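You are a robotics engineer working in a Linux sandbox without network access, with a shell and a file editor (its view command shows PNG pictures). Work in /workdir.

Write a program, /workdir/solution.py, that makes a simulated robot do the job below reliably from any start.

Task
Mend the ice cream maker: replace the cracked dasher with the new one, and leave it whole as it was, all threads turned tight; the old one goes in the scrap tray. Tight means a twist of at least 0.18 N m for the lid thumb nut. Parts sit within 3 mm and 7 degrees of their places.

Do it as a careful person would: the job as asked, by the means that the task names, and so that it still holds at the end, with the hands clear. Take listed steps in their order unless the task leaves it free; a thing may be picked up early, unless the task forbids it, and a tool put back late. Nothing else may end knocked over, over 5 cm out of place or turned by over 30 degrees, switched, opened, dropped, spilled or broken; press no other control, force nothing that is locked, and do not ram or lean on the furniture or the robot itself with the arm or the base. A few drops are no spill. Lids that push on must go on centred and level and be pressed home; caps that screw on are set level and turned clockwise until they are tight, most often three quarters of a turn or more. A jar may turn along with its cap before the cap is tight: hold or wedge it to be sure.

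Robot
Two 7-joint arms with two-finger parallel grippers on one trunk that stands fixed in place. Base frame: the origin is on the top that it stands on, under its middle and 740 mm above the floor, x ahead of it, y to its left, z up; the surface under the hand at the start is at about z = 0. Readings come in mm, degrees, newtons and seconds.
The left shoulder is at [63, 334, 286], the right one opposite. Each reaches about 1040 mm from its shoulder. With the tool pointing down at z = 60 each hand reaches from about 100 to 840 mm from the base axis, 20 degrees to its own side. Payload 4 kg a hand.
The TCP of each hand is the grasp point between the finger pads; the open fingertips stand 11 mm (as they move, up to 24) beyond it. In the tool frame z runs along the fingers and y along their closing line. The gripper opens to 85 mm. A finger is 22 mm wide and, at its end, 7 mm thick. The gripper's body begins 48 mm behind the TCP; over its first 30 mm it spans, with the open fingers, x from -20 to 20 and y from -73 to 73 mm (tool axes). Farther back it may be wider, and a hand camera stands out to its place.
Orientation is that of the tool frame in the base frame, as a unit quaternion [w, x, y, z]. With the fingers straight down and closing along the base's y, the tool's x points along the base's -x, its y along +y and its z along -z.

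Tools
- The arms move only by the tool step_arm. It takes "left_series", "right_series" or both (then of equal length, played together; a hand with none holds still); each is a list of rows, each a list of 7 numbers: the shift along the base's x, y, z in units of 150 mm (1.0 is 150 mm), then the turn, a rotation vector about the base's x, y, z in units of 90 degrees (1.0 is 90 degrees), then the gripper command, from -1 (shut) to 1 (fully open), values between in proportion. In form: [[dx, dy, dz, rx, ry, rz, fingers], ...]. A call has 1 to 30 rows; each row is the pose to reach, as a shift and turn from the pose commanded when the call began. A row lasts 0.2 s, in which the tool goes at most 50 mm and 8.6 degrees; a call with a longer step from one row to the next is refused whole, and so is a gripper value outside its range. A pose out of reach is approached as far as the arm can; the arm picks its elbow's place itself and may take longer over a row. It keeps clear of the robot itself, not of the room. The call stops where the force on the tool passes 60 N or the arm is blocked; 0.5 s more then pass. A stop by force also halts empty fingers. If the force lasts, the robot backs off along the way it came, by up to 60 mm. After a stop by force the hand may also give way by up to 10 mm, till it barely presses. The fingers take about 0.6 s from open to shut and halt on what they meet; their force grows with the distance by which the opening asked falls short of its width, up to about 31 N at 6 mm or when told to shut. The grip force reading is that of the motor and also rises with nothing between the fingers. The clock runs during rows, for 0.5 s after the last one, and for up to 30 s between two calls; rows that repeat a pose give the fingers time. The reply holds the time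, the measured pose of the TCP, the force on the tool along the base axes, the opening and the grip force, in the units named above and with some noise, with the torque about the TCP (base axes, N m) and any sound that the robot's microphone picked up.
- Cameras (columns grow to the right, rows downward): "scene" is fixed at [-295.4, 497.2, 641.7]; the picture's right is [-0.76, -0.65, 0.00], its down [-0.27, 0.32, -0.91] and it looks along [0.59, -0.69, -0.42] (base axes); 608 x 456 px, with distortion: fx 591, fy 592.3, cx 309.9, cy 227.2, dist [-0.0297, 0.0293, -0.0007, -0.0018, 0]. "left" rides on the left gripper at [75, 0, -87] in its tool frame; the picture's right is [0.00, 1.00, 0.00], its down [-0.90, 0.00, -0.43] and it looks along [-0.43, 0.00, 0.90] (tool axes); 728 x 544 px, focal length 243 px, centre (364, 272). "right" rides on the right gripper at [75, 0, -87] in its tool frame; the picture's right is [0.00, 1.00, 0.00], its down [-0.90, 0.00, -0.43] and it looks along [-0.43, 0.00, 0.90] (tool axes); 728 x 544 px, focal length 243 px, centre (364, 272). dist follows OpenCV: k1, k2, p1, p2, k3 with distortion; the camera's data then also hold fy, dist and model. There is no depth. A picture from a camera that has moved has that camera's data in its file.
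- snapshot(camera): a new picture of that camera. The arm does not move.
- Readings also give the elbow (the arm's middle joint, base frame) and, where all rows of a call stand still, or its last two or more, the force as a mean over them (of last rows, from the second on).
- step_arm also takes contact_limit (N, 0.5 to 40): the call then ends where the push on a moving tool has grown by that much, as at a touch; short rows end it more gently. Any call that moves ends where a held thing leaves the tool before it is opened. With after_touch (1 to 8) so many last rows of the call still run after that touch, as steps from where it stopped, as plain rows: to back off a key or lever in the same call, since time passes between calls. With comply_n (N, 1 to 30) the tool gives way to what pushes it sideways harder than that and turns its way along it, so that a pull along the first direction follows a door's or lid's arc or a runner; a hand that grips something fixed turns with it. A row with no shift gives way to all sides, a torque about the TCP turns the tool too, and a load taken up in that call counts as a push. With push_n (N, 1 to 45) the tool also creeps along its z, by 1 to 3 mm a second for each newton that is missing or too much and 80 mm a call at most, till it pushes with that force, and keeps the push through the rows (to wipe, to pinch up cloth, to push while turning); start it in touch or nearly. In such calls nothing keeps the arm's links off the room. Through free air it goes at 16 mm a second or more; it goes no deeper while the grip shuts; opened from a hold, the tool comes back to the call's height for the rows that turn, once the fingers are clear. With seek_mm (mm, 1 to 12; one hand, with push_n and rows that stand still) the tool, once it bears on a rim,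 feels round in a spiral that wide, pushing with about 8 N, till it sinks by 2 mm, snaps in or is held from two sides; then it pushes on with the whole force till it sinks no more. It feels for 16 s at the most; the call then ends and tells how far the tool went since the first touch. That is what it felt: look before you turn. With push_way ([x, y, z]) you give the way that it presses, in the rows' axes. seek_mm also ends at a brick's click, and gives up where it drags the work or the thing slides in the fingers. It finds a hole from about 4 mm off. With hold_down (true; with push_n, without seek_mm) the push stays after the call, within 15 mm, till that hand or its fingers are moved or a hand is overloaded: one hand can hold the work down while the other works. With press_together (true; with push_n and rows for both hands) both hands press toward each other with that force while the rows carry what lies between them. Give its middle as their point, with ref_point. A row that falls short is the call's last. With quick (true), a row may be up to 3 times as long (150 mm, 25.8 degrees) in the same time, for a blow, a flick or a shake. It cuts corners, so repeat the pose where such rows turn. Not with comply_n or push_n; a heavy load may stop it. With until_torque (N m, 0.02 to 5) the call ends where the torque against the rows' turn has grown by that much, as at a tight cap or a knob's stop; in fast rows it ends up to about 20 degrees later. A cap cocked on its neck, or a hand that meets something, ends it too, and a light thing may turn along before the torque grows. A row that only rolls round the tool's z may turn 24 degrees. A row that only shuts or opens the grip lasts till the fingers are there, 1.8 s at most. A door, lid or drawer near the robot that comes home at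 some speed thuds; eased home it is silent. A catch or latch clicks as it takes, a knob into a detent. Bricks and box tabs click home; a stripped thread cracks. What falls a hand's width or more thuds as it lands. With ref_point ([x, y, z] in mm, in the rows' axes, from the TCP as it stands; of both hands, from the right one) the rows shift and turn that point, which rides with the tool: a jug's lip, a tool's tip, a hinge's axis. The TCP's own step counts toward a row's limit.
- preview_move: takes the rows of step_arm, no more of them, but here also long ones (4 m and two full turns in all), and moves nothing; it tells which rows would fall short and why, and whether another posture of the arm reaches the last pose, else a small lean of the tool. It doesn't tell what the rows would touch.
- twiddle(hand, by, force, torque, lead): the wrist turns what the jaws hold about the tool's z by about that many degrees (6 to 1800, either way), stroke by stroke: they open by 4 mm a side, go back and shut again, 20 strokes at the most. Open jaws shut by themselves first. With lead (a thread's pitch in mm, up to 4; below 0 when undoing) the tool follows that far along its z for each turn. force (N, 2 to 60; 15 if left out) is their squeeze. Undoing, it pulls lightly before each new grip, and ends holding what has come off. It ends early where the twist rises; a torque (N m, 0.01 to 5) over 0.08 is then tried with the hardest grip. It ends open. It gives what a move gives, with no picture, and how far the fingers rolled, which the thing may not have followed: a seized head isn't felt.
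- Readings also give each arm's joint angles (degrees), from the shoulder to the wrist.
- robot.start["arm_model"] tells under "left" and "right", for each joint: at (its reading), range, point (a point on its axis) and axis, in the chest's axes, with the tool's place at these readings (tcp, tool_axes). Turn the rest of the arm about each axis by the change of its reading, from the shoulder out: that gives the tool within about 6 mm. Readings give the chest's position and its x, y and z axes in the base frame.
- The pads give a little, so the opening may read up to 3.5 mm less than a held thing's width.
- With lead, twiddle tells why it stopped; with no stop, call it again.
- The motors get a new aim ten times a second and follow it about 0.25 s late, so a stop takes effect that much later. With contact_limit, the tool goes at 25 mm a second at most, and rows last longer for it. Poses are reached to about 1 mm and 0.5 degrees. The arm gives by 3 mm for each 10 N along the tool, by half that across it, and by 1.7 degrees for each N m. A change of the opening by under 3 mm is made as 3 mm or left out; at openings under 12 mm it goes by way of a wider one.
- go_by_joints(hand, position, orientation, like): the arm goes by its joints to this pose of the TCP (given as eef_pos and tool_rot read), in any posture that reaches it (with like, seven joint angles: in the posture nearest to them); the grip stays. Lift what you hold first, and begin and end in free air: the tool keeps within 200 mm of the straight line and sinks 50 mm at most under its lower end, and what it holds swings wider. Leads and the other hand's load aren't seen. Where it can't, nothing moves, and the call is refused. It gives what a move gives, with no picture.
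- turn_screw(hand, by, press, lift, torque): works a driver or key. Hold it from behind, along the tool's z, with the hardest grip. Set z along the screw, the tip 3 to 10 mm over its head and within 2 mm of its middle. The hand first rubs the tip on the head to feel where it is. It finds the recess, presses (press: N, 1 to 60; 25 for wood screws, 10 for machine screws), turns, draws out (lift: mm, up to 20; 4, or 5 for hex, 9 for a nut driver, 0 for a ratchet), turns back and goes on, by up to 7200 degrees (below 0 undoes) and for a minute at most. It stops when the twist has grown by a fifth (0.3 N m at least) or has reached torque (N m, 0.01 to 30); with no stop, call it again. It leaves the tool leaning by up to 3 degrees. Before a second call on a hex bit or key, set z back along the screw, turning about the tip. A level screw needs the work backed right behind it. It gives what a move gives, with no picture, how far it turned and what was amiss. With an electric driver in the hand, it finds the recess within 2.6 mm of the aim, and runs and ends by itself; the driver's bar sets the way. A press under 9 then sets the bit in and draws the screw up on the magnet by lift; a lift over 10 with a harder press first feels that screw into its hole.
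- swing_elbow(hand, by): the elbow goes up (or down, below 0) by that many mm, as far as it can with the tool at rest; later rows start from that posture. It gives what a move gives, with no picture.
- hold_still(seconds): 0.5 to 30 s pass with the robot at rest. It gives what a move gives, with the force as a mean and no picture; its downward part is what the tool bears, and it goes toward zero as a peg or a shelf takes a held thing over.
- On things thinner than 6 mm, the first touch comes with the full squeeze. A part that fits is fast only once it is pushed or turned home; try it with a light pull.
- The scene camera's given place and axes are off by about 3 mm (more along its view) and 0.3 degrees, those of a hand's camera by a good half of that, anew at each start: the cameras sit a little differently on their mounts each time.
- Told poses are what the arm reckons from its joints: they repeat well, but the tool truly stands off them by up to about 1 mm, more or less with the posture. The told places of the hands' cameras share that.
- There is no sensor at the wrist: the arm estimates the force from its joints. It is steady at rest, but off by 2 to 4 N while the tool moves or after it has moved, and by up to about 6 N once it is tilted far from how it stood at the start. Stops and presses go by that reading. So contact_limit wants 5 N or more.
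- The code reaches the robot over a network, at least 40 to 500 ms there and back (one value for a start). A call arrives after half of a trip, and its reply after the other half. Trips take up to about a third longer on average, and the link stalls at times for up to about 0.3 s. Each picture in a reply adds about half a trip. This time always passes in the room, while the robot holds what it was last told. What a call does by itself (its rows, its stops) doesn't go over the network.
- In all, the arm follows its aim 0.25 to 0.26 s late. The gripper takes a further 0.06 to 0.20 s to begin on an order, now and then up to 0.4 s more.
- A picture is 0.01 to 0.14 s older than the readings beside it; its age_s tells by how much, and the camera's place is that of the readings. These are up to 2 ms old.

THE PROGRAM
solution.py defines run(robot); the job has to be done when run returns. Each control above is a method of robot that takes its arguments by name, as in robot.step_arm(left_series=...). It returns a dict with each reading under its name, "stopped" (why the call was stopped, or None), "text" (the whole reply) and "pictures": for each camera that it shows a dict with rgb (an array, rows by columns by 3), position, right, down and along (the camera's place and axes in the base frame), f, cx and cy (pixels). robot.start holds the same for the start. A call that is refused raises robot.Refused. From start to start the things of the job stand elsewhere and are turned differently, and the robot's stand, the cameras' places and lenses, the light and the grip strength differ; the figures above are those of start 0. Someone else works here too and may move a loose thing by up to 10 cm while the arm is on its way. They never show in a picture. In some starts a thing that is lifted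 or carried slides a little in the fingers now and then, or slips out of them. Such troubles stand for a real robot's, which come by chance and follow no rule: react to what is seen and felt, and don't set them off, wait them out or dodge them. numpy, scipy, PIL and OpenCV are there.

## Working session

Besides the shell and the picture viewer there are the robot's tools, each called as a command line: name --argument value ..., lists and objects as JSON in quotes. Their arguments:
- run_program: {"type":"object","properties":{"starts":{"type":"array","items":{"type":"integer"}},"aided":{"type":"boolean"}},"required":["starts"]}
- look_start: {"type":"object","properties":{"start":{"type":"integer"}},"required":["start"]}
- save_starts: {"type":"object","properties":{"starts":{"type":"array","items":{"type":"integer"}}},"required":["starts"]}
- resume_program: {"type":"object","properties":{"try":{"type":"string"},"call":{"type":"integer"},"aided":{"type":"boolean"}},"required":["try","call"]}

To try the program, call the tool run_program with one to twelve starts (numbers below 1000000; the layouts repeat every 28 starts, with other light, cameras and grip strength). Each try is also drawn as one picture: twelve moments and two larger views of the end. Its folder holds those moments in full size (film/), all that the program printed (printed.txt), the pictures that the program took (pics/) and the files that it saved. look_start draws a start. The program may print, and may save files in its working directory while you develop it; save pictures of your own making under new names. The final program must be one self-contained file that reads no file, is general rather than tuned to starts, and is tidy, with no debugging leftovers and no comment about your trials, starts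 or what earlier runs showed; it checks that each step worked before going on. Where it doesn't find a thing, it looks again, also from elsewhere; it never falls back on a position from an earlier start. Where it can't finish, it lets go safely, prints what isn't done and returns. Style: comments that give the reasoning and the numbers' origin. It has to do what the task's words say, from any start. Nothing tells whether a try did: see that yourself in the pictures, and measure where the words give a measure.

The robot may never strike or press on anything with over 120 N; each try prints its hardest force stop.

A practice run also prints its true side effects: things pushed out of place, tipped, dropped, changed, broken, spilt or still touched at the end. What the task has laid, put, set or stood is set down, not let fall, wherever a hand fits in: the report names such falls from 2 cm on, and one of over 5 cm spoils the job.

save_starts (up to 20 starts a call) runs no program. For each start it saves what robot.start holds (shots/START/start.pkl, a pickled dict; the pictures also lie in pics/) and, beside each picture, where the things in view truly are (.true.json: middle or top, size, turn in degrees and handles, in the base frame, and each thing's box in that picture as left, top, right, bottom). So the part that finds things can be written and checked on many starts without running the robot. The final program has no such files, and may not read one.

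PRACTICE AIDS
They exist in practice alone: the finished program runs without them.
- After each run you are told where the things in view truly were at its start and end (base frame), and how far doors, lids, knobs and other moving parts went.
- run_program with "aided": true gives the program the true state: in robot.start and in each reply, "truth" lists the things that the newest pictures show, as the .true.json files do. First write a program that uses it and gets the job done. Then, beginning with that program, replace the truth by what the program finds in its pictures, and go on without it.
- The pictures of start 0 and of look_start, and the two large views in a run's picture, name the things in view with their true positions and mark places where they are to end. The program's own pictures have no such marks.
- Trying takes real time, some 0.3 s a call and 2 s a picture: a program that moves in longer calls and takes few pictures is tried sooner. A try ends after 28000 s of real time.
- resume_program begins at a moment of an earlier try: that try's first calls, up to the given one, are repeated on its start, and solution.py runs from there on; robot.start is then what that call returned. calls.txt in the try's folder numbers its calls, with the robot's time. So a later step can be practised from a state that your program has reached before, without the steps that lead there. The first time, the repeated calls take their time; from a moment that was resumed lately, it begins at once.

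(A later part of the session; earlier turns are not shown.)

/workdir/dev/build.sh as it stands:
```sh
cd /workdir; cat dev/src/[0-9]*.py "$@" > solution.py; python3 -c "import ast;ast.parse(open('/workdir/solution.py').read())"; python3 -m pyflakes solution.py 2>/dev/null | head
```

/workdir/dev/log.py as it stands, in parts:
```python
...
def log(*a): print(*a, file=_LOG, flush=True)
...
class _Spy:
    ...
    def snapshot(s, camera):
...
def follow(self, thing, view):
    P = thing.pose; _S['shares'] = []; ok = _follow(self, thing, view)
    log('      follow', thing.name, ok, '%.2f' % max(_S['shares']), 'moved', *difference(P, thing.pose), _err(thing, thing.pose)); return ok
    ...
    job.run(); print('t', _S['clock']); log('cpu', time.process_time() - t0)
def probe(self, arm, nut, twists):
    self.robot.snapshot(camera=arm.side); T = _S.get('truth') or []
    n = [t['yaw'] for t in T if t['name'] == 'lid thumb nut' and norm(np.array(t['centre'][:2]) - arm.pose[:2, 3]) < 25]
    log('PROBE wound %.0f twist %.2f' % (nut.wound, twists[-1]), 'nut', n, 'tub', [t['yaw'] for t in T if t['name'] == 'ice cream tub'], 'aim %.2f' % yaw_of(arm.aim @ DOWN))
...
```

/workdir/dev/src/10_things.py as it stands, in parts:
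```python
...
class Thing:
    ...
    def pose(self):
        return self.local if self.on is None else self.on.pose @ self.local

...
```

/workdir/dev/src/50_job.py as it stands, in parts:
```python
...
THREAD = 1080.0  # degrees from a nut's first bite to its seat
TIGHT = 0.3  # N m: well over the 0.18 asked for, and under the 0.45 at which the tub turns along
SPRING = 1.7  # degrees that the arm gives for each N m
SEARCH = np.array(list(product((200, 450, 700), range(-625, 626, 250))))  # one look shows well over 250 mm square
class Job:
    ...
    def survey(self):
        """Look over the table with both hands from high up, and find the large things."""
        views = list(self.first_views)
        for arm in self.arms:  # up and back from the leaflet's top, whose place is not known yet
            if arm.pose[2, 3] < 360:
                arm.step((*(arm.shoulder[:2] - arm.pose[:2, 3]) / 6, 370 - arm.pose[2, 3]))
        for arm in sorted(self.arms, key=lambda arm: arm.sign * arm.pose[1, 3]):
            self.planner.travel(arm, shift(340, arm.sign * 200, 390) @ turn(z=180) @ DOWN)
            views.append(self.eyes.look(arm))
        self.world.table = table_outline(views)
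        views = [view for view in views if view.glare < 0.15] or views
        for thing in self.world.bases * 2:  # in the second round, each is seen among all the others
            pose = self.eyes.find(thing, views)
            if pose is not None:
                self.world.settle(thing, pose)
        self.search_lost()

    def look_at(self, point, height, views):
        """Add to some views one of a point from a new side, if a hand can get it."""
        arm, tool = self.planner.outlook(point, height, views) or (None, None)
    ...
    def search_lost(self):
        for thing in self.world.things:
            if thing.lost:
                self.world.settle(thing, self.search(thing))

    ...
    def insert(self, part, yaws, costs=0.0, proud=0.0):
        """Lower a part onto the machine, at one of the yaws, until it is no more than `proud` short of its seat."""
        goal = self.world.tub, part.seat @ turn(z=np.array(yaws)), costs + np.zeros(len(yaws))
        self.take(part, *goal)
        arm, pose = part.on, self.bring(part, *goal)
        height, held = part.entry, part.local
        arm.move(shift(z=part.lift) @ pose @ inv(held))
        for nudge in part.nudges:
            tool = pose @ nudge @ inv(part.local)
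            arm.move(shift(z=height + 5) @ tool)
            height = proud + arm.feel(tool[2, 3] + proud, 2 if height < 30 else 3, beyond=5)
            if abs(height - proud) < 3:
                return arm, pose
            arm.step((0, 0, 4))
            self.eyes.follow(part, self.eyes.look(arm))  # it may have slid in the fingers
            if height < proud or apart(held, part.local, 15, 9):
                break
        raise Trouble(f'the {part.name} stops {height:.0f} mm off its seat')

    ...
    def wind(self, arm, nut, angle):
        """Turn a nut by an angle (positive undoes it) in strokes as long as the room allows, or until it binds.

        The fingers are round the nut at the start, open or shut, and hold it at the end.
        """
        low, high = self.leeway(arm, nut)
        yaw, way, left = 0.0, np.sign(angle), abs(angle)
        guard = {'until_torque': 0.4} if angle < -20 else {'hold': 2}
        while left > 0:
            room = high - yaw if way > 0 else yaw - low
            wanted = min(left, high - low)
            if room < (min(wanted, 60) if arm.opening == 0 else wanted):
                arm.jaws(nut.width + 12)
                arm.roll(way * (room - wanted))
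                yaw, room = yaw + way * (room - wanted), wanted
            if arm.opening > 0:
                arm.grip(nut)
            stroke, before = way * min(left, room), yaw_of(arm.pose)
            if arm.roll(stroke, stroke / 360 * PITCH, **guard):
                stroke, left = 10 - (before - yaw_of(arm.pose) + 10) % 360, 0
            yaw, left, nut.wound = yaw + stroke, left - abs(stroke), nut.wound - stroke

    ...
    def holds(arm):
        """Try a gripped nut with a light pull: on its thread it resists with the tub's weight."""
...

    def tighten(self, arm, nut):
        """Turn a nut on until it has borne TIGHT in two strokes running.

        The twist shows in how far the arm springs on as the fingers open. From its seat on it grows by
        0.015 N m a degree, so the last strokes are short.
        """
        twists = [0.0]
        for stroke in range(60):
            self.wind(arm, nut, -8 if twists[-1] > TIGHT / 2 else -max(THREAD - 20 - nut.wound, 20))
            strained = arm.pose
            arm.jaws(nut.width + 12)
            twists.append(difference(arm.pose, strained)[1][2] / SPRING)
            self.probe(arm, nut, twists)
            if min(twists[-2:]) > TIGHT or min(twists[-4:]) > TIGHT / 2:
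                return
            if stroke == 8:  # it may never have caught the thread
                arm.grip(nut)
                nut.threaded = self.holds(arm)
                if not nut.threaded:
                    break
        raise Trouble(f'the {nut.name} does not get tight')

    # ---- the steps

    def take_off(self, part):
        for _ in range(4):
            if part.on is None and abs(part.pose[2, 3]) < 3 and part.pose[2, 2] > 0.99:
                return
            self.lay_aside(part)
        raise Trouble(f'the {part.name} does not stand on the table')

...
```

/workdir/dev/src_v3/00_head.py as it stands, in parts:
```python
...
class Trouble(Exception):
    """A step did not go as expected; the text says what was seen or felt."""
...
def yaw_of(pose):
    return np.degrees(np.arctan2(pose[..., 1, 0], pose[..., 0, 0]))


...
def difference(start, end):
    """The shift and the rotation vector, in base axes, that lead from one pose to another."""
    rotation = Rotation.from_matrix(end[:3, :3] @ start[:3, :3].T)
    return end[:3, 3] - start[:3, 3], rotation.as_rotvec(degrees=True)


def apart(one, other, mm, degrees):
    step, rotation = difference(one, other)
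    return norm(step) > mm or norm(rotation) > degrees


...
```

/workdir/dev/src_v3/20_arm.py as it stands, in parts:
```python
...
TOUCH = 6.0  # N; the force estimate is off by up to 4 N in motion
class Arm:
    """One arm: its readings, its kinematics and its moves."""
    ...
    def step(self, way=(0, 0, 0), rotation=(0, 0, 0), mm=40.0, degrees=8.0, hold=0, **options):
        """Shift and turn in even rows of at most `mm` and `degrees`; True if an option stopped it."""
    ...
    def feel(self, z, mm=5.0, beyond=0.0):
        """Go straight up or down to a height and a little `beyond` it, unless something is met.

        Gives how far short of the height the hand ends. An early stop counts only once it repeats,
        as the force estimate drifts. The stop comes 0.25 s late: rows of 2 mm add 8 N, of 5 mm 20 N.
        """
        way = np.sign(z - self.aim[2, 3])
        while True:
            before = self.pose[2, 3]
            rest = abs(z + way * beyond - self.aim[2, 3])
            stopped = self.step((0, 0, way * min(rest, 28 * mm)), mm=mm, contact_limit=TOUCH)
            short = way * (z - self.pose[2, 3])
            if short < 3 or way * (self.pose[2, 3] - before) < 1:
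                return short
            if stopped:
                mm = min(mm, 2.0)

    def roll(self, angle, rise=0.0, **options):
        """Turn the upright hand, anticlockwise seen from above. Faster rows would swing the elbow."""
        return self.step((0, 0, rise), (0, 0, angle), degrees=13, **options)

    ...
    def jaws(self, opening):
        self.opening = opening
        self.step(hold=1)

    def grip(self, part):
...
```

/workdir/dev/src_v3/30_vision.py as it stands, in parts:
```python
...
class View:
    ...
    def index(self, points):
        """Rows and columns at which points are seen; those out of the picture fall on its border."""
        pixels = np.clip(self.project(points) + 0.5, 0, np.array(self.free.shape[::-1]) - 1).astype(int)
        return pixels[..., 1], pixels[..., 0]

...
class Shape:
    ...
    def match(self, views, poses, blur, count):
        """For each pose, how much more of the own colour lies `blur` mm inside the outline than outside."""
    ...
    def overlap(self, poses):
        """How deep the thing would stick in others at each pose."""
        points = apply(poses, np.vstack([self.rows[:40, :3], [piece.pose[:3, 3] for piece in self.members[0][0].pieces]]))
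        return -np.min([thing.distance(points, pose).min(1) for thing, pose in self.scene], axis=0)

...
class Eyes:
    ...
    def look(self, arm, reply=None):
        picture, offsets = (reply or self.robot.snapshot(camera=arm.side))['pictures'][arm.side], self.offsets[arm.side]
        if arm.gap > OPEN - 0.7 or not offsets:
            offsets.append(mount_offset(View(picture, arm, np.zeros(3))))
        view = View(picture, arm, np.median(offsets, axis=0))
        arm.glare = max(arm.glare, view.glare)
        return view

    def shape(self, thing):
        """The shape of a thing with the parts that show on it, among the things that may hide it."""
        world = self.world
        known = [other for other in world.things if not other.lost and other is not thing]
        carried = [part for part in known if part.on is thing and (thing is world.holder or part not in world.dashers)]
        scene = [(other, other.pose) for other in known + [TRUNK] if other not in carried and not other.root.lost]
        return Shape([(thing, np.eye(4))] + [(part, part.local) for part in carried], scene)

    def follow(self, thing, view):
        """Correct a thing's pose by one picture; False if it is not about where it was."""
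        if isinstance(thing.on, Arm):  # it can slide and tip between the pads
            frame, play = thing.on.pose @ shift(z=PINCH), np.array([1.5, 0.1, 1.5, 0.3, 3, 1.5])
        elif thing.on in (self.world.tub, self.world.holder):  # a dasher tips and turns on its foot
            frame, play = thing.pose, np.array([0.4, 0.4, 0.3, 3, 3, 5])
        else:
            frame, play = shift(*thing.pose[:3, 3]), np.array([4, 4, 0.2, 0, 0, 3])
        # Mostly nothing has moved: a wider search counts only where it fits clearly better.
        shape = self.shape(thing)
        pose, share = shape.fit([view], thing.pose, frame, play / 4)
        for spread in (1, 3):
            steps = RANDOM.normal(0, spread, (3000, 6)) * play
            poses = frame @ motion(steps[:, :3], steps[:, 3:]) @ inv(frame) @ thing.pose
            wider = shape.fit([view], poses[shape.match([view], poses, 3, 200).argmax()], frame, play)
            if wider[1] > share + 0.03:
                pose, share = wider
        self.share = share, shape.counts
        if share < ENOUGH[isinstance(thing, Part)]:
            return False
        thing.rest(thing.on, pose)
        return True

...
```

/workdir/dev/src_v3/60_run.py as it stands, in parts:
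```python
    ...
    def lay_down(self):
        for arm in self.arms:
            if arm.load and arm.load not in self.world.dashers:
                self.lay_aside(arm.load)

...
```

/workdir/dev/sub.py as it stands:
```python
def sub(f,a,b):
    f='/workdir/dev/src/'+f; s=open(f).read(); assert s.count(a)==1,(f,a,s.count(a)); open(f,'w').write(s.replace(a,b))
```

```bash
cd /workdir/runs; bash ../dev/brief.sh 034; awk '/==== screw the first/,/==== put on the crank/' 034_start74/log.txt | grep -B3 PROBE | grep -v LOOK| cut -c1-170
```

```text
## 034_start74 ['cpu 123.669877045']
    001 find dasher holder 0.70 [ 369.  -525.7    0. ]
    001 find dasher holder 0.70 [ 369.  -525.8    0. ]
    020 follow lid False 0.07 moved [0. 0. 0.] [0. 0. 0.] true-est [ 55.5 -19.4   0. ] yaw -179/-179.9 tilt 0/0.0
    put on the lid call 168  the lid is not where it was
    022 find lid 0.86 [ 572.5 -681.8    0. ] true-est [ 2.5  1.8 -0. ] yaw -179/-179.1 tilt 0/0.0
    025 find lid 0.75 [ 573.9 -681.     0. ] true-est [ 1.1  1.  -0. ] yaw -179/0.9 tilt 0/0.0
    put on the crank call 346 nudges 1
    rolled [] set()
243 614.9 l roll<wind<tighten [ 220.2 -307.3  149.4] [ 0.2  0.3 44.3] f [-1.4 -0.7  0.1] tz 0.06 gap 27.2 q [ 70  57 -17  45  14  79  54]
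244 616.3 l jaws<tighten<screw_on [ 222.  -306.3  149.5] [ 0.2  0.3 44.3] f [ 0.5  0.8 -0.5] tz -0.06 gap 40.0 q [ 70  57 -17  45  14  79  54]
PROBE wound 1060 twist 0.00 nut [150.0] tub [-137.0] aim 44.28
--
249 621.6 l roll<wind<tighten [ 222.  -305.7  150. ] [ 0.1 -0.  44.4] f [-2.5  5.   2.7] tz 0.05 gap 28.0 q [ 70  57 -17  45  14  79  54]
250 623.2 l jaws<tighten<screw_on [ 222.  -305.7  150. ] [ 0.1 -0.  44.3] f [-0.3  1.7  0.4] tz -0.04 gap 40.8 q [ 70  57 -17  45  14  80  54]
PROBE wound 1080 twist 0.06 nut [130.0] tub [-137.0] aim 44.26
--
255 628.5 l roll<wind<tighten [ 221.4 -306.3  149.3] [ 0.2 -0.2 44.4] f [-1.3  2.8  3. ] tz 0.01 gap 27.2 q [ 70  57 -17  45  14  80  54]
256 629.9 l jaws<tighten<screw_on [ 222.1 -306.2  149.4] [ 0.2 -0.2 44.3] f [0.5 1.  1.2] tz -0.12 gap 40.0 q [ 70  57 -17  45  14  80  54]
PROBE wound 1100 twist 0.06 nut [118.0] tub [-137.0] aim 44.24
--
261 635.2 l roll<wind<tighten [ 221.2 -306.7  149.3] [ 0.3  0.  44.6] f [-1.5  1.5  0.9] tz 0.13 gap 27.5 q [ 70  57 -17  44  14  80  53]
262 636.5 l jaws<tighten<screw_on [ 221.8 -306.3  149.4] [-0.1  0.  44.3] f [1.3 0.6 0.8] tz -0.12 gap 40.5 q [ 70  57 -17  45  14  79  54]
PROBE wound 1120 twist 0.15 nut [109.0] tub [-137.0] aim 44.22
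--
267 641.1 l roll<wind<tighten [ 221.2 -306.3  149. ] [-0.1  0.  44.6] f [0.3 1.4 0.9] tz 0.1 gap 27.5 q [ 70  57 -17  45  14  79  53]
268 642.5 l jaws<tighten<screw_on [ 221.2 -306.3  149. ] [-0.1  0.  44. ] f [0.3 1.7 0.9] tz -0.06 gap 40.5 q [ 70  57 -17  45  15  79  54]
PROBE wound 1128 twist 0.30 nut [109.0] tub [-137.0] aim 44.19
--
273 647.4 l roll<wind<tighten [ 221.4 -306.2  148.9] [ 0.   0.  44.8] f [ 1.5 -0.8  1.4] tz 0.17 gap 27.5 q [ 70  57 -17  45  14  79  53]
274 648.8 l jaws<tighten<screw_on [ 221.4 -306.2  148.8] [ 0.   0.  44.3] f [ 1.4 -0.9  0.8] tz 0.04 gap 40.5 q [ 70  57 -17  45  15  79  54]
PROBE wound 1136 twist 0.28 nut [109.0] tub [-137.0] aim 44.43
--
279 653.7 l roll<wind<tighten [ 221.9 -306.2  149. ] [-0.  -0.1 44.8] f [ 0.6 -0.4 -0.3] tz 0.2 gap 27.5 q [ 70  57 -17  45  14  79  53]
280 655.1 l jaws<tighten<screw_on [ 221.9 -306.2  148.9] [-0.  -0.1 44.3] f [ 1.3  0.  -0.3] tz 0.0 gap 40.5 q [ 70  57 -17  45  15  79  54]
PROBE wound 1144 twist 0.28 nut [108.0] tub [-137.0] aim 44.41
--
318 737.8 r roll<wind<tighten [ 350.8 -188.3  149.9] [ 0.1 -0.  45.7] f [0.  4.4 0.8] tz 0.06 gap 27.5 q [  54   17   35  123  -14   44 -144]
319 739.5 r jaws<tighten<screw_on [ 350.5 -188.6  149.7] [ 0.   0.  46.1] f [-1.4  2.2  0.7] tz 0.02 gap 40.5 q [  54   17   35  123  -14   44 -144]
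PROBE wound 1060 twist -0.21 nut [-158.0] tub [-137.0] aim 46.02
--
324 744.7 r roll<wind<tighten [ 350.4 -188.6  149.4] [ 0.   0.  46.1] f [-0.4  1.   0.9] tz -0.11 gap 27.2 q [  54   17   34  123  -14   44 -144]
325 746.0 r jaws<tighten<screw_on [ 350.4 -188.6  149.3] [ 0.   0.  46.1] f [-0.9  1.2  1. ] tz -0.01 gap 40.0 q [  54   17   34  123  -14   44 -144]
PROBE wound 1080 twist 0.00 nut [-177.0] tub [-137.0] aim 46.00
--
330 751.2 r roll<wind<tighten [ 350.4 -188.5  148.8] [ 0.   0.  46.2] f [0.  0.7 1.6] tz 0.48 gap 28.0 q [  53   17   34  123  -14   44 -144]
331 752.5 r jaws<tighten<screw_on [ 350.4 -188.6  148.8] [ 0.   0.  46.2] f [-0.3  0.6  1.5] tz 0.13 gap 40.5 q [  53   17   34  123  -14   44 -144]
PROBE wound 1100 twist 0.00 nut [164.0] tub [-137.0] aim 45.97
--
336 757.8 r roll<wind<tighten [ 350.6 -188.4  149. ] [-0.  -0.1 46.4] f [-0.6  0.3  1.5] tz 0.28 gap 27.2 q [  53   17   34  123  -14   43 -144]
337 759.0 r jaws<tighten<screw_on [ 350.5 -188.4  148.9] [-0.  -0.1 45.8] f [-0.6  1.2  0.7] tz 0.06 gap 40.0 q [  53   17   34  123  -14   43 -145]
PROBE wound 1120 twist 0.36 nut [154.0] tub [-137.0] aim 45.84
--
342 763.7 r roll<wind<tighten [ 350.7 -188.3  148.8] [-0.  -0.1 46.7] f [-0.1  0.4  1. ] tz 0.08 gap 27.2 q [  53   17   34  123  -14   43 -144]
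343 765.1 r jaws<tighten<screw_on [ 350.7 -188.3  148.8] [-0.  -0.1 46.1] f [-1.2  0.   0.8] tz 0.01 gap 40.0 q [  53   17   34  123  -14   43 -144]
PROBE wound 1128 twist 0.36 nut [154.0] tub [-137.0] aim 46.06
```

```bash
cd /workdir; sed -n '243,246p' runs/034_start74/calls.txt | cut -c1-120; cat > dev/x1.py <<'E'

def run(robot):
    side = min(('left', 'right'), key=lambda s: robot.start[s + '_eef_pos'][2])
    class A(Arm):
        def __init__(s):
            s.robot, s.side, s.opening, s.load = robot, side, 40, None; s.read(robot.start); s.aim = s.pose.copy()
        def read(s, r): Arm.read(s, r); s.r = r
    arm = A(); F = open('log.txt', 'w')
    def show(tag):
        r = robot.snapshot(camera=side); t = r['truth']; T = t['things'] if isinstance(t, dict) else t
        n = [(t['yaw'], t['centre'][2]) for t in T if t['name'] == 'lid thumb nut' and norm(np.array(t['centre'][:2]) - arm.pose[:2, 3]) < 25]
        print(tag, 'hand %.2f lag %.2f' % (yaw_of(arm.pose), yaw_of(arm.pose) - yaw_of(arm.aim)), 'tz', arm.r[side + '_torque'][2], r.get(side + '_torque'), 'f', arm.force, 'g', arm.r[side + '_grasp_force'], 'nut', n,
              [t['yaw'] for t in T if t['name'] in ('ice cream tub', 'ice cream lid')], [l for l in arm.r['text'].split('\n') if 'sound' in l or 'heard' in l], file=F, flush=True)
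    arm.roll(50); arm.jaws(0); show('grip'); print(arm.r['text'], file=F)
    arm.roll(-12, hold=3); show('on')
    for i in range(18):
        arm.roll(-3, hold=3); show('on')
    print(arm.r['text'], file=F)
    arm.step(hold=10); show('wait')
    arm.jaws(40); show('open'); arm.jaws(0); show('grip')
    for i in range(12):
        arm.roll(3, hold=3); show('off')
    arm.jaws(40); show('open')
E
bash dev/build.sh dev/x1.py
```

```text
243 614.9 s step_arm
244 616.3 s step_arm
245 616.4 s snapshot
246 617.6 s step_arm
```

resume_program --try "034_start74" --call 244 --aided true

```text
start 74: the program ran to its end; ended at 680 s after 73 calls; force stops 0; side effects: none; picture: runs/035_start74/film.png
truly, at the start (base frame, mm): ice cream tub middle [286.0, -247.0, 68.0], turned -136.0 degrees; new dasher middle [370.0, -525.0, 82.0], turned -67.0 degrees; ice cream lid middle [286.0, -247.0, 134.0], turned -136.0 degrees; ice cream crank middle [270.0, -263.0, 176.0], turned -136.0 degrees; lid thumb nut middle [350.0, -186.0, 132.0], turned -136.0 degrees; lid thumb nut middle [223.0, -308.0, 132.0], turned -136.0 degrees; cracked dasher middle [286.0, -247.0, 94.0], turned -136.0 degrees; scrap top [357.0, 132.0, 4.0], turned -59.0 degrees; dasher holder middle [370.0, -525.0, 11.0], turned -67.0 degrees; ice cream leaflet middle [607.0, -275.0, 133.0], turned -109.0 degrees; scrap tray middle [357.0, 132.0, 15.0], turned -59.0 degrees
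truly, at the end (base frame, mm): ice cream tub middle [285.0, -247.0, 68.0], turned -137.0 degrees; new dasher middle [286.0, -247.0, 94.0], turned -136.0 degrees; ice cream lid middle [287.0, -247.0, 134.0], turned 43.0 degrees; ice cream crank middle [265.0, -75.0, 23.0], turned -135.0 degrees; lid thumb nut middle [431.0, -239.0, 11.0], turned 159.0 degrees; lid thumb nut middle [221.0, -307.0, 132.0], turned 138.0 degrees; cracked dasher middle [358.0, 131.0, 9.0], turned 31.0 degrees; scrap top [357.0, 132.0, 4.0], turned -59.0 degrees; dasher holder middle [370.0, -525.0, 11.0], turned -67.0 degrees; ice cream leaflet middle [607.0, -275.0, 133.0], turned -109.0 degrees
```

```bash
cd /workdir; grep -v '^right_\|^chest\|^left_' runs/035_start74/log.txt | cut -c1-150
```

```text
grip hand -86.03 lag -0.33 tz -0.21 None f [-1.1  1.5  0.3] g 34.9 nut [(150.0, 132.0)] [-137.0, 43.0] []
clock: 619.2
left joints allow a turn about the tool's z of: [180.0, -200.0]
on hand -97.70 lag -0.01 tz -0.21 None f [-1.1  0.4 -0.5] g 35.1 nut [(138.0, 132.0)] [-137.0, 43.0] []
on hand -100.55 lag 0.14 tz -0.18 None f [-1.2  1.3  0.1] g 35.1 nut [(136.0, 132.0)] [-137.0, 43.0] []
on hand -103.49 lag 0.21 tz -0.18 None f [-2.1  0.3 -0.7] g 34.3 nut [(133.0, 132.0)] [-137.0, 43.0] []
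on hand -106.58 lag 0.11 tz -0.18 None f [-2.3  0.9 -0.3] g 34.6 nut [(130.0, 132.0)] [-137.0, 43.0] []
on hand -109.70 lag -0.00 tz -0.04 None f [-1.8  0.8 -0.7] g 34.8 nut [(127.0, 132.0)] [-137.0, 43.0] []
on hand -112.43 lag 0.27 tz -0.08 None f [-1.6  0.7 -0.4] g 35.0 nut [(124.0, 132.0)] [-137.0, 43.0] []
on hand -115.42 lag 0.28 tz -0.03 None f [-1.   1.1 -0.2] g 34.7 nut [(121.0, 132.0)] [-137.0, 43.0] []
on hand -118.56 lag 0.13 tz -0.01 None f [-1.6  1.7 -0.3] g 34.3 nut [(118.0, 132.0)] [-137.0, 43.0] []
on hand -121.59 lag 0.10 tz 0.09 None f [-0.9  0.  -1.4] g 34.8 nut [(115.0, 132.0)] [-137.0, 43.0] []
on hand -124.31 lag 0.39 tz 0.09 None f [-1.6  0.1 -1.1] g 35.2 nut [(113.0, 132.0)] [-137.0, 43.0] []
on hand -127.38 lag 0.31 tz 0.11 None f [-1.8  1.1 -1.1] g 34.8 nut [(112.0, 132.0)] [-137.0, 43.0] []
on hand -130.31 lag 0.39 tz 0.09 None f [-2.3  1.6  1.2] g 34.8 nut [(112.0, 132.0)] [-137.0, 43.0] []
on hand -133.59 lag 0.11 tz -0.04 None f [-1.3  2.1  1.9] g 35.1 nut [(112.0, 132.0)] [-137.0, 43.0] []
on hand -136.46 lag 0.23 tz 0.03 None f [-1.   1.4  0.6] g 34.9 nut [(112.0, 132.0)] [-137.0, 43.0] []
on hand -139.50 lag 0.19 tz 0.13 None f [-1.3  1.9  0.6] g 35.0 nut [(112.0, 132.0)] [-137.0, 43.0] []
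on hand -142.44 lag 0.25 tz 0.09 None f [-1.1  1.3  0.3] g 35.1 nut [(112.0, 132.0)] [-137.0, 43.0] []
on hand -145.45 lag 0.25 tz 0.14 None f [ 2.1 -1.4  0. ] g 34.6 nut [(110.0, 132.0)] [-137.0, 43.0] []
on hand -148.31 lag 0.38 tz 0.34 None f [0.2 2.3 0. ] g 35.1 nut [(108.0, 132.0)] [-137.0, 43.0] []
on hand -150.93 lag 0.77 tz 0.41 None f [ 1.  -0.4  0.2] g 35.2 nut [(106.0, 132.0)] [-137.0, 43.0] []
clock: 651.7
left joints allow a turn about the tool's z of: [120.0, -270.0]
wait hand -151.40 lag 0.29 tz 0.18 None f [0.5 1.2 0.5] g 35.0 nut [(105.0, 132.0)] [-137.0, 43.0] []
open hand -151.65 lag 0.04 tz 0.07 None f [ 1.5  0.6 -0.5] g 0.0 nut [(105.0, 131.0)] [-137.0, 43.0] []
grip hand -151.65 lag 0.04 tz 0.05 None f [ 0.7  1.6 -0.4] g 34.6 nut [(105.0, 131.0)] [-137.0, 43.0] []
off hand -149.15 lag -0.45 tz -0.13 None f [ 1.4 -0.7 -1.1] g 34.8 nut [(106.0, 131.0)] [-137.0, 43.0] []
off hand -146.17 lag -0.48 tz -0.2 None f [ 2.   0.3 -0.8] g 34.7 nut [(108.0, 132.0)] [-137.0, 43.0] []
off hand -143.17 lag -0.47 tz -0.12 None f [ 2.4  0.2 -0.4] g 35.1 nut [(111.0, 132.0)] [-137.0, 43.0] []
off hand -140.23 lag -0.54 tz -0.22 None f [2.2 0.7 0.7] g 34.8 nut [(114.0, 132.0)] [-137.0, 43.0] []
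off hand -137.08 lag -0.38 tz -0.12 None f [-0.4  3.4  0.6] g 35.0 nut [(117.0, 132.0)] [-137.0, 43.0] []
off hand -133.84 lag -0.15 tz -0.11 None f [-0.6  2.7  1.5] g 34.6 nut [(120.0, 132.0)] [-137.0, 43.0] []
off hand -130.97 lag -0.28 tz -0.12 None f [-0.3  0.8  1.3] g 34.8 nut [(123.0, 132.0)] [-137.0, 43.0] []
off hand -127.79 lag -0.10 tz -0.2 None f [1.1 2.3 0.6] g 34.7 nut [(126.0, 132.0)] [-137.0, 43.0] []
off hand -124.87 lag -0.18 tz -0.12 None f [0.7 1.6 0.8] g 34.7 nut [(129.0, 132.0)] [-137.0, 43.0] []
off hand -121.85 lag -0.15 tz -0.09 None f [0.4 2.4 1.9] g 35.5 nut [(132.0, 132.0)] [-137.0, 43.0] []
off hand -118.92 lag -0.22 tz -0.06 None f [-1.   2.6  0.7] g 34.9 nut [(135.0, 132.0)] [-137.0, 43.0] []
off hand -115.83 lag -0.14 tz 0.07 None f [0.1 2.1 1.7] g 34.6 nut [(138.0, 132.0)] [-137.0, 43.0] []
open hand -115.83 lag -0.14 tz -0.05 None f [ 0.9 -0.2  1.2] g 0.0 nut [(138.0, 132.0)] [-137.0, 43.0] []
```

```bash
cd /workdir/dev; python3 - <<'E'
from sub import sub
sub('50_job.py','''TIGHT = 0.3  # N m: well over the 0.18 asked for, and under the 0.45 at which the tub turns along
''','''TIGHT = 0.18  # N m, as the task asks
''')
sub('50_job.py','''                arm.jaws(nut.width + 12)
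                arm.roll(way * (room - wanted))
                yaw, room = yaw + way * (room - wanted), wanted
''','''                arm.jaws(nut.width + 12)
                back = max(wanted, 90) - room  # so short strokes follow on, past the corners where the pads slip
                arm.roll(-way * back)
                yaw, room = yaw - way * back, room + back
''')
s=open('src/50_job.py').read()
a=s.index('    def tighten('); b=s.index('    # ---- the steps')
s=s[:a]+'''    def tighten(self, arm, nut):
        """Turn a nut on until it is tight, the last of the way in strokes that add 0.1 N m each.

        The twist shows in how far the arm springs on as the fingers open. One such reading is good to
        0.25 N m, the mean of several is better. Past 0.4 N m the twist would only drag the tub round.
        """
        twists, bearings, tub = [], [], self.world.tub
        for stroke in range(70):
            self.wind(arm, nut, -max(THREAD - 20 - nut.wound, 7))
            strained = arm.pose
            arm.jaws(nut.width + 12)
            twists.append(difference(arm.pose, strained)[1][2] / SPRING)
            if self.eyes.follow(tub, self.eyes.look(arm)):
                bearings.append(complex(*(tub.pose - arm.pose)[:2, 3]))
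            dragged = bearings and np.angle(bearings[-3:][0] / bearings[-1], deg=True) > 2.5
            self.probe(arm, nut, twists, bearings)
            if dragged or any(np.mean(twists[-count:]) > TIGHT + 0.25 / count ** 0.5 for count in range(14, stroke + 1)):
                return
            if stroke == 15:  # it may never have caught the thread
                arm.grip(nut)
                nut.threaded = self.holds(arm)
                if not nut.threaded:
                    break
        raise Trouble(f'the {nut.name} does not get tight')

'''+s[b:]
open('src/50_job.py','w').write(s)
sub('50_job.py','''                    self.search_lost()
                if again % 3 == 2:
                    self.lay_down()  # a fresh grip may help
''','''                    self.search_lost()
                if again % 2:
                    self.lay_down()  # a fresh grip may help
''')
sub('50_job.py','''            if height < proud or apart(held, part.local, 15, 9):
''','''            if height < proud or apart(held, part.local, 3 if proud else 15, 7):
''')
sub('30_vision.py','''            if wider[1] > share + 0.03:
''','''            if wider[1] > share + 0.03 and shape.overlap(wider[0][None])[0] < 6:
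''')
sub('20_arm.py','''        way = np.sign(z - self.aim[2, 3])
        while True:
            before = self.pose[2, 3]
            rest = abs(z + way * beyond - self.aim[2, 3])
            stopped = self.step((0, 0, way * min(rest, 28 * mm)), mm=mm, contact_limit=TOUCH)
            short = way * (z - self.pose[2, 3])
            if short < 3 or way * (self.pose[2, 3] - before) < 1:
                return short
''','''        way, short = np.sign(z - self.aim[2, 3]), np.inf
        while True:
            rest = abs(z + way * beyond - self.aim[2, 3])
            stopped = self.step((0, 0, way * min(rest, 28 * mm)), mm=mm, contact_limit=TOUCH)
            before, short = short, way * (z - self.pose[2, 3])
            if short < 3 or before - short < 1:
                return short
''')
s=open('log.py').read(); s=s[:s.index('def probe')]+'''def probe(self, arm, nut, twists, bearings):
    T = _S.get('truth') or []
    n = [t['yaw'] for t in T if t['name'] == 'lid thumb nut' and norm(np.array(t['centre'][:2]) - arm.pose[:2, 3]) < 25]
    log('PROBE wound %.0f twist %.2f' % (nut.wound, twists[-1]), 'nut', n, 'tub', [t['yaw'] for t in T if t['name'] == 'ice cream tub'], 'bearing %.2f' % (np.angle(bearings[0] / bearings[-1], deg=True) if bearings else 0))
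Job.probe = probe
'''
open('log.py','w').write(s)
E
cd ..; bash dev/build.sh dev/log.py
```

```text
Traceback (most recent call last):
  File "<stdin>", line 42, in <module>
  File "/workdir/dev/sub.py", line 2, in sub
    f='/workdir/dev/src/'+f; s=open(f).read(); assert s.count(a)==1,(f,a,s.count(a)); open(f,'w').write(s.replace(a,b))
                                                      ^^^^^^^^^^^^^
AssertionError: ('/workdir/dev/src/50_job.py', '                    self.search_lost()\n                if again % 3 == 2:\n                    self.lay_down()  # a fresh grip may help\n', 0)
```

run_program --starts '[75]' --aided true

```text
start 75: the program crashed; ended at 534 s after 213 calls; force stops 0; side effects: none; picture: runs/036_start75/film.png
truly, at the start (base frame, mm): ice cream tub middle [317.0, -168.0, 68.0], turned -61.0 degrees; new dasher middle [285.0, -412.0, 82.0], turned -65.0 degrees; ice cream lid middle [317.0, -168.0, 134.0], turned -61.0 degrees; ice cream crank middle [328.0, -187.0, 176.0], turned -61.0 degrees; lid thumb nut middle [274.0, -91.0, 132.0], turned -61.0 degrees; lid thumb nut middle [360.0, -244.0, 132.0], turned -61.0 degrees; cracked dasher middle [317.0, -168.0, 94.0], turned -61.0 degrees; scrap top [313.0, 196.0, 4.0], turned -112.0 degrees; ice cream leaflet middle [646.0, -158.0, 133.0], turned -84.0 degrees; scrap tray middle [313.0, 196.0, 15.0], turned -112.0 degrees; dasher holder middle [285.0, -412.0, 11.0], turned -65.0 degrees
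truly, at the end (base frame, mm): ice cream tub middle [317.0, -168.0, 68.0], turned -61.0 degrees; new dasher middle [316.0, -168.0, 94.0], turned -61.0 degrees; ice cream lid middle [317.0, -168.0, 134.0], turned -61.0 degrees; ice cream crank middle [408.0, -30.0, 23.0], turned 180.0 degrees; lid thumb nut middle [220.0, 30.0, 11.0], turned -89.0 degrees; lid thumb nut middle [360.0, -245.0, 132.0], turned -140.0 degrees; cracked dasher middle [313.0, 194.0, 9.0], turned -21.0 degrees; scrap top [313.0, 196.0, 4.0], turned -112.0 degrees; dasher holder middle [285.0, -412.0, 11.0], turned -65.0 degrees; ice cream leaflet middle [646.0, -158.0, 133.0], turned -84.0 degrees; scrap tray middle [313.0, 196.0, 15.0], turned -112.0 degrees
Traceback (most recent call last):
  File "solution.py", line 1554, in run
    job.run(); print('t', _S['clock']); log('cpu', time.process_time() - t0)
    ~~~~~~~^^
  File "solution.py", line 1476, in run
    while steps and self.attempt(*steps[0]):
                    ~~~~~~~~~~~~^^^^^^^^^^^
  File "solution.py", line 1534, in attempt
    return _attempt(self, name, step2, *a)
  File "solution.py", line 1463, in attempt
    step(*arguments)
    ~~~~^^^^^^^^^^^^
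  File "solution.py", line 1532, in step2
    try: step(*a)
         ~~~~^^^^
  File "solution.py", line 1416, in screw_on
    self.tighten(arm, nut)
    ~~~~~~~~~~~~^^^^^^^^^^
  File "solution.py", line 1353, in tighten
    self.probe(arm, nut, twists, bearings)
    ~~~~~~~~~~^^^^^^^^^^^^^^^^^^^^^^^^^^^^
TypeError: probe() takes 4 positional arguments but 5 were given
```

```bash
cd /workdir/dev; python3 - <<'E'
from sub import sub
sub('60_run.py','''                if again % 3 == 2:
''','''                if again % 2:
''')
sub('50_job.py','''            if height < proud or apart(held, part.local, 15, 9):
''','''            if height < proud or apart(held, part.local, 3 if proud else 15, 7):
''')
sub('30_vision.py','''            if wider[1] > share + 0.03:
''','''            if wider[1] > share + 0.03 and shape.overlap(wider[0][None])[0] < 6:
''')
sub('20_arm.py','''        way = np.sign(z - self.aim[2, 3])
        while True:
            before = self.pose[2, 3]
            rest = abs(z + way * beyond - self.aim[2, 3])
            stopped = self.step((0, 0, way * min(rest, 28 * mm)), mm=mm, contact_limit=TOUCH)
            short = way * (z - self.pose[2, 3])
            if short < 3 or way * (self.pose[2, 3] - before) < 1:
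                return short
''','''        way, short = np.sign(z - self.aim[2, 3]), np.inf
        while True:
            rest = abs(z + way * beyond - self.aim[2, 3])
            stopped = self.step((0, 0, way * min(rest, 28 * mm)), mm=mm, contact_limit=TOUCH)
            before, short = short, way * (z - self.pose[2, 3])
            if short < 3 or before - short < 1:
                return short
''')
s=open('log.py').read(); s=s[:s.index('def probe')]+'''def probe(self, arm, nut, twists, bearings):
    T = _S.get('truth') or []
    n = [t['yaw'] for t in T if t['name'] == 'lid thumb nut' and norm(np.array(t['centre'][:2]) - arm.pose[:2, 3]) < 25]
    log('PROBE wound %.0f twist %.2f' % (nut.wound, twists[-1]), 'nut', n, 'tub', [t['yaw'] for t in T if t['name'] == 'ice cream tub'], 'bearing %.2f' % (np.angle(bearings[0] / bearings[-1], deg=True) if bearings else 0))
Job.probe = probe
'''
open('log.py','w').write(s)
E
cat > probes.py <<'E'
import sys,glob,re
for d in sorted(sum([glob.glob('/workdir/runs/'+p) for p in sys.argv[1:]],[])):
    rows=[]
    for l in list(open(d+'/log.txt'))+['====']:
        if l.startswith('====') and rows:
            n0,t0=rows[0][2:4]; w=lambda a:(a+180)%360-180
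            print(d[23:],'w0 %d'%rows[0][0],' '.join('%d:%d'%(w(n0-t0-n+t),round(100*tw))+('(%d/%.1f)'%(w(t0-t),b) if abs(b)>1 or abs(w(t0-t))>1 else '') for wd,tw,n,t,b in rows)); rows=[]
        m=re.match(r'PROBE wound (\S+) twist (\S+) nut \[(\S+)\] tub \[(\S+)\] bearing (\S+)',l)
        if m: rows.append([float(x) for x in m.groups()])
E
cd ..; bash dev/build.sh dev/log.py
```

```text
(no output)
```

run_program --starts '[75,76,77,78,79,80,81,82]' --aided true

```text
start 75: the program ran to its end; ended at 867 s after 402 calls; force stops 0; side effects: none; picture: runs/037_start75/film.png
truly, at the start (base frame, mm): ice cream tub middle [317.0, -168.0, 68.0], turned -61.0 degrees; new dasher middle [285.0, -412.0, 82.0], turned -65.0 degrees; ice cream lid middle [317.0, -168.0, 134.0], turned -61.0 degrees; ice cream crank middle [328.0, -187.0, 176.0], turned -61.0 degrees; lid thumb nut middle [274.0, -91.0, 132.0], turned -61.0 degrees; lid thumb nut middle [360.0, -244.0, 132.0], turned -61.0 degrees; cracked dasher middle [317.0, -168.0, 94.0], turned -61.0 degrees; scrap top [313.0, 196.0, 4.0], turned -112.0 degrees; ice cream leaflet middle [646.0, -158.0, 133.0], turned -84.0 degrees; scrap tray middle [313.0, 196.0, 15.0], turned -112.0 degrees; dasher holder middle [285.0, -412.0, 11.0], turned -65.0 degrees
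truly, at the end (base frame, mm): ice cream tub middle [317.0, -168.0, 68.0], turned -62.0 degrees; new dasher middle [317.0, -169.0, 94.0], turned -61.0 degrees; ice cream lid middle [316.0, -168.0, 134.0], turned -61.0 degrees; ice cream crank middle [328.0, -188.0, 176.0], turned -61.0 degrees; lid thumb nut middle [275.0, -91.0, 131.0], turned -134.0 degrees; lid thumb nut middle [358.0, -246.0, 131.0], turned 165.0 degrees; cracked dasher middle [313.0, 194.0, 9.0], turned -22.0 degrees; scrap top [313.0, 196.0, 4.0], turned -112.0 degrees; dasher holder middle [285.0, -412.0, 11.0], turned -65.0 degrees; ice cream leaflet middle [646.0, -158.0, 133.0], turned -84.0 degrees; scrap tray middle [313.0, 196.0, 15.0], turned -112.0 degrees
t 866.3

start 76: the program ran to its end; ended at 1039 s after 490 calls; force stops 0; side effects: none; picture: runs/037_start76/film.png
truly, at the start (base frame, mm): ice cream tub middle [522.0, 12.0, 68.0], turned 146.0 degrees; new dasher middle [268.0, 167.0, 82.0], turned 154.0 degrees; ice cream lid middle [522.0, 12.0, 134.0], turned 146.0 degrees; ice cream crank middle [503.0, 24.0, 176.0], turned 146.0 degrees; lid thumb nut middle [594.0, -38.0, 132.0], turned 146.0 degrees; lid thumb nut middle [449.0, 61.0, 132.0], turned 146.0 degrees; cracked dasher middle [522.0, 12.0, 94.0], turned 146.0 degrees; scrap top [854.0, 37.0, 4.0], turned -173.0 degrees; ice cream leaflet middle [469.0, -239.0, 133.0], turned 178.0 degrees; dasher holder middle [268.0, 167.0, 11.0], turned 154.0 degrees
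truly, at the end (base frame, mm): ice cream tub middle [522.0, 12.0, 68.0], turned 146.0 degrees; new dasher middle [522.0, 11.0, 94.0], turned 145.0 degrees; ice cream lid middle [522.0, 11.0, 134.0], turned 146.0 degrees; ice cream crank middle [504.0, 24.0, 176.0], turned 145.0 degrees; lid thumb nut middle [594.0, -38.0, 131.0], turned -91.0 degrees; lid thumb nut middle [449.0, 61.0, 131.0], turned 22.0 degrees; cracked dasher middle [855.0, 38.0, 9.0], turned 97.0 degrees; scrap top [854.0, 37.0, 4.0], turned -173.0 degrees; ice cream leaflet middle [469.0, -239.0, 133.0], turned 178.0 degrees; dasher holder middle [268.0, 166.0, 11.0], turned 154.0 degrees; scrap tray middle [854.0, 37.0, 15.0], turned -173.0 degrees
Trying to screw the second thumb nut tight: the second thumb nut is not where it was.
Trying to screw the second thumb nut tight: the second thumb nut is not where it was.
Trying to screw the second thumb nut tight: the second thumb nut is not where it was.
Trying to screw the second thumb nut tight: the second thumb nut stops 11 mm off its seat.
t 1039.1

start 77: the program ran to its end; ended at 1196 s after 585 calls; force stops 0; side effects: none; picture: runs/037_start77/film.png
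truly, at the start (base frame, mm): ice cream tub middle [529.0, 43.0, 68.0], turned 138.0 degrees; new dasher middle [256.0, 144.0, 82.0], turned -178.0 degrees; ice cream lid middle [529.0, 43.0, 134.0], turned 138.0 degrees; ice cream crank middle [512.0, 59.0, 176.0], turned 138.0 degrees; lid thumb nut middle [594.0, -15.0, 132.0], turned 138.0 degrees; lid thumb nut middle [463.0, 102.0, 132.0], turned 138.0 degrees; cracked dasher middle [529.0, 43.0, 94.0], turned 138.0 degrees; scrap top [827.0, -2.0, 4.0], turned 176.0 degrees; ice cream leaflet middle [489.0, -263.0, 133.0], turned -175.0 degrees; dasher holder middle [256.0, 144.0, 11.0], turned -178.0 degrees
truly, at the end (base frame, mm): ice cream tub middle [529.0, 43.0, 68.0], turned 137.0 degrees; new dasher middle [529.0, 43.0, 94.0], turned -43.0 degrees; ice cream lid middle [529.0, 43.0, 134.0], turned 137.0 degrees; ice cream crank middle [513.0, 58.0, 176.0], turned 137.0 degrees; lid thumb nut middle [593.0, -17.0, 131.0], turned 56.0 degrees; lid thumb nut middle [465.0, 103.0, 131.0], turned 66.0 degrees; cracked dasher middle [826.0, -1.0, 9.0], turned -95.0 degrees; scrap top [827.0, -2.0, 4.0], turned 176.0 degrees; ice cream leaflet middle [489.0, -263.0, 133.0], turned -175.0 degrees; dasher holder middle [256.0, 144.0, 11.0], turned -178.0 degrees; scrap tray middle [827.0, -2.0, 15.0], turned 176.0 degrees
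t 1195.8

start 78: the program ran to its end; ended at 860 s after 503 calls; force stops 0; side effects: none; picture: runs/037_start78/film.png
truly, at the start (base frame, mm): ice cream tub middle [193.0, -121.0, 68.0], turned -126.0 degrees; new dasher middle [205.0, -397.0, 82.0], turned -125.0 degrees; ice cream lid middle [193.0, -121.0, 134.0], turned -126.0 degrees; ice cream crank middle [180.0, -139.0, 176.0], turned -126.0 degrees; lid thumb nut middle [245.0, -50.0, 132.0], turned -126.0 degrees; lid thumb nut middle [141.0, -191.0, 132.0], turned -126.0 degrees; cracked dasher middle [193.0, -121.0, 94.0], turned -126.0 degrees; scrap top [338.0, 141.0, 4.0], turned -100.0 degrees; ice cream leaflet middle [476.0, -254.0, 133.0], turned -92.0 degrees; scrap tray middle [338.0, 141.0, 15.0], turned -100.0 degrees; dasher holder middle [205.0, -397.0, 11.0], turned -125.0 degrees
truly, at the end (base frame, mm): ice cream tub middle [193.0, -121.0, 68.0], turned -126.0 degrees; new dasher middle [193.0, -121.0, 94.0], turned 54.0 degrees; ice cream lid middle [193.0, -122.0, 134.0], turned -126.0 degrees; ice cream crank middle [179.0, -140.0, 176.0], turned -126.0 degrees; lid thumb nut middle [245.0, -50.0, 131.0], turned 168.0 degrees; lid thumb nut middle [141.0, -192.0, 131.0], turned -126.0 degrees; cracked dasher middle [338.0, 145.0, 9.0], turned -9.0 degrees; scrap top [338.0, 141.0, 4.0], turned -100.0 degrees; ice cream leaflet middle [476.0, -254.0, 133.0], turned -92.0 degrees; dasher holder middle [205.0, -397.0, 11.0], turned -125.0 degrees; scrap tray middle [338.0, 141.0, 15.0], turned -100.0 degrees
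t 860.3

start 79: the program ran to its end; ended at 831 s after 445 calls; force stops 0; side effects: none; picture: runs/037_start79/film.png
truly, at the start (base frame, mm): ice cream tub middle [212.0, -60.0, 68.0], turned -140.0 degrees; new dasher middle [313.0, -368.0, 82.0], turned -93.0 degrees; ice cream lid middle [212.0, -60.0, 134.0], turned -140.0 degrees; ice cream crank middle [195.0, -74.0, 176.0], turned -140.0 degrees; lid thumb nut middle [279.0, -3.0, 132.0], turned -140.0 degrees; lid thumb nut middle [145.0, -116.0, 132.0], turned -140.0 degrees; cracked dasher middle [212.0, -60.0, 94.0], turned -140.0 degrees; scrap top [445.0, 254.0, 4.0], turned -82.0 degrees; ice cream leaflet middle [511.0, -179.0, 133.0], turned -96.0 degrees; dasher holder middle [313.0, -368.0, 11.0], turned -93.0 degrees; scrap tray middle [445.0, 254.0, 15.0], turned -82.0 degrees
truly, at the end (base frame, mm): ice cream tub middle [212.0, -60.0, 68.0], turned -140.0 degrees; new dasher middle [212.0, -60.0, 94.0], turned 40.0 degrees; ice cream lid middle [212.0, -61.0, 134.0], turned -140.0 degrees; ice cream crank middle [195.0, -74.0, 176.0], turned -140.0 degrees; lid thumb nut middle [279.0, -3.0, 131.0], turned 133.0 degrees; lid thumb nut middle [145.0, -116.0, 131.0], turned 153.0 degrees; cracked dasher middle [445.0, 254.0, 9.0], turned 7.0 degrees; scrap top [445.0, 254.0, 4.0], turned -82.0 degrees; ice cream leaflet middle [511.0, -179.0, 133.0], turned -96.0 degrees; dasher holder middle [312.0, -368.0, 11.0], turned -93.0 degrees; scrap tray middle [445.0, 254.0, 15.0], turned -82.0 degrees
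t 831.4

start 80: the program ran to its end; ended at 880 s after 480 calls; force stops 0; side effects: none; picture: runs/037_start80/film.png
truly, at the start (base frame, mm): ice cream tub middle [230.0, -176.0, 68.0], turned -136.0 degrees; new dasher middle [321.0, -424.0, 82.0], turned -116.0 degrees; ice cream lid middle [230.0, -176.0, 134.0], turned -136.0 degrees; ice cream crank middle [214.0, -192.0, 176.0], turned -136.0 degrees; lid thumb nut middle [293.0, -115.0, 132.0], turned -136.0 degrees; lid thumb nut middle [167.0, -237.0, 132.0], turned -136.0 degrees; cracked dasher middle [230.0, -176.0, 94.0], turned -136.0 degrees; scrap top [304.0, 129.0, 4.0], turned -126.0 degrees; ice cream leaflet middle [550.0, -192.0, 133.0], turned -91.0 degrees; dasher holder middle [321.0, -424.0, 11.0], turned -116.0 degrees; scrap tray middle [304.0, 129.0, 15.0], turned -126.0 degrees
truly, at the end (base frame, mm): ice cream tub middle [231.0, -177.0, 68.0], turned -137.0 degrees; new dasher middle [231.0, -177.0, 94.0], turned -137.0 degrees; ice cream lid middle [230.0, -178.0, 134.0], turned -137.0 degrees; ice cream crank middle [215.0, -193.0, 176.0], turned -136.0 degrees; lid thumb nut middle [295.0, -116.0, 131.0], turned -166.0 degrees; lid thumb nut middle [167.0, -237.0, 131.0], turned -58.0 degrees; cracked dasher middle [304.0, 129.0, 9.0], turned -36.0 degrees; scrap top [304.0, 129.0, 4.0], turned -126.0 degrees; ice cream leaflet middle [550.0, -192.0, 133.0], turned -91.0 degrees; dasher holder middle [321.0, -424.0, 11.0], turned -116.0 degrees; scrap tray middle [304.0, 129.0, 15.0], turned -126.0 degrees
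t 879.5

start 81: the program ran to its end; ended at 858 s after 431 calls; force stops 0; side effects: none; picture: runs/037_start81/film.png
truly, at the start (base frame, mm): ice cream tub middle [228.0, -197.0, 68.0], turned -15.0 degrees; new dasher middle [211.0, -415.0, 82.0], turned -76.0 degrees; ice cream lid middle [228.0, -197.0, 134.0], turned -15.0 degrees; ice cream crank middle [250.0, -203.0, 176.0], turned -15.0 degrees; lid thumb nut middle [143.0, -173.0, 132.0], turned -15.0 degrees; lid thumb nut middle [313.0, -220.0, 132.0], turned -15.0 degrees; cracked dasher middle [228.0, -197.0, 94.0], turned -15.0 degrees; scrap top [241.0, 42.0, 4.0], turned -101.0 degrees; ice cream leaflet middle [482.0, -199.0, 133.0], turned -86.0 degrees; dasher holder middle [211.0, -415.0, 11.0], turned -76.0 degrees
truly, at the end (base frame, mm): ice cream tub middle [228.0, -197.0, 68.0], turned -16.0 degrees; new dasher middle [228.0, -197.0, 94.0], turned -17.0 degrees; ice cream lid middle [228.0, -197.0, 134.0], turned 163.0 degrees; ice cream crank middle [250.0, -203.0, 176.0], turned -17.0 degrees; lid thumb nut middle [144.0, -172.0, 131.0], turned -94.0 degrees; lid thumb nut middle [312.0, -222.0, 131.0], turned -118.0 degrees; cracked dasher middle [230.0, 51.0, 9.0], turned -161.0 degrees; scrap top [241.0, 43.0, 4.0], turned -101.0 degrees; ice cream leaflet middle [482.0, -199.0, 133.0], turned -86.0 degrees; dasher holder middle [211.0, -415.0, 11.0], turned -76.0 degrees; scrap tray middle [241.0, 43.0, 15.0], turned -101.0 degrees
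Trying to put on the lid: the lid slipped out of the fingers.
t 858.4

start 82: the program ran to its end; ended at 1145 s after 627 calls; force stops 0; side effects: none; picture: runs/037_start82/film.png
truly, at the start (base frame, mm): ice cream tub middle [288.0, -82.0, 68.0], turned -149.0 degrees; new dasher middle [189.0, -380.0, 82.0], turned -127.0 degrees; ice cream lid middle [288.0, -82.0, 134.0], turned -149.0 degrees; ice cream crank middle [269.0, -94.0, 176.0], turned -149.0 degrees; lid thumb nut middle [364.0, -37.0, 132.0], turned -149.0 degrees; lid thumb nut middle [213.0, -127.0, 132.0], turned -149.0 degrees; cracked dasher middle [288.0, -82.0, 94.0], turned -149.0 degrees; scrap top [321.0, 256.0, 4.0], turned -90.0 degrees; ice cream leaflet middle [538.0, 6.0, 133.0], turned -91.0 degrees; scrap tray middle [321.0, 256.0, 15.0], turned -90.0 degrees; dasher holder middle [189.0, -380.0, 11.0], turned -127.0 degrees
truly, at the end (base frame, mm): ice cream tub middle [288.0, -83.0, 68.0], turned -149.0 degrees; new dasher middle [288.0, -84.0, 94.0], turned 30.0 degrees; ice cream lid middle [288.0, -84.0, 134.0], turned -149.0 degrees; ice cream crank middle [268.0, -95.0, 176.0], turned -150.0 degrees; lid thumb nut middle [364.0, -38.0, 131.0], turned 151.0 degrees; lid thumb nut middle [213.0, -128.0, 131.0], turned 173.0 degrees; cracked dasher middle [321.0, 256.0, 9.0], turned 180.0 degrees; scrap top [321.0, 257.0, 4.0], turned -90.0 degrees; ice cream leaflet middle [538.0, 6.0, 133.0], turned -91.0 degrees; dasher holder middle [189.0, -380.0, 11.0], turned -127.0 degrees; scrap tray middle [321.0, 257.0, 15.0], turned -90.0 degrees
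Trying to screw the first thumb nut tight: the first thumb nut slipped out of the fingers.
Trying to screw the first thumb nut tight: neither hand can bring the first thumb nut to its place.
Trying to screw the first thumb nut tight: neither hand can bring the first thumb nut to its place.
Trying to screw the first thumb nut tight: the first thumb nut is not where it was.
t 1144.6
```

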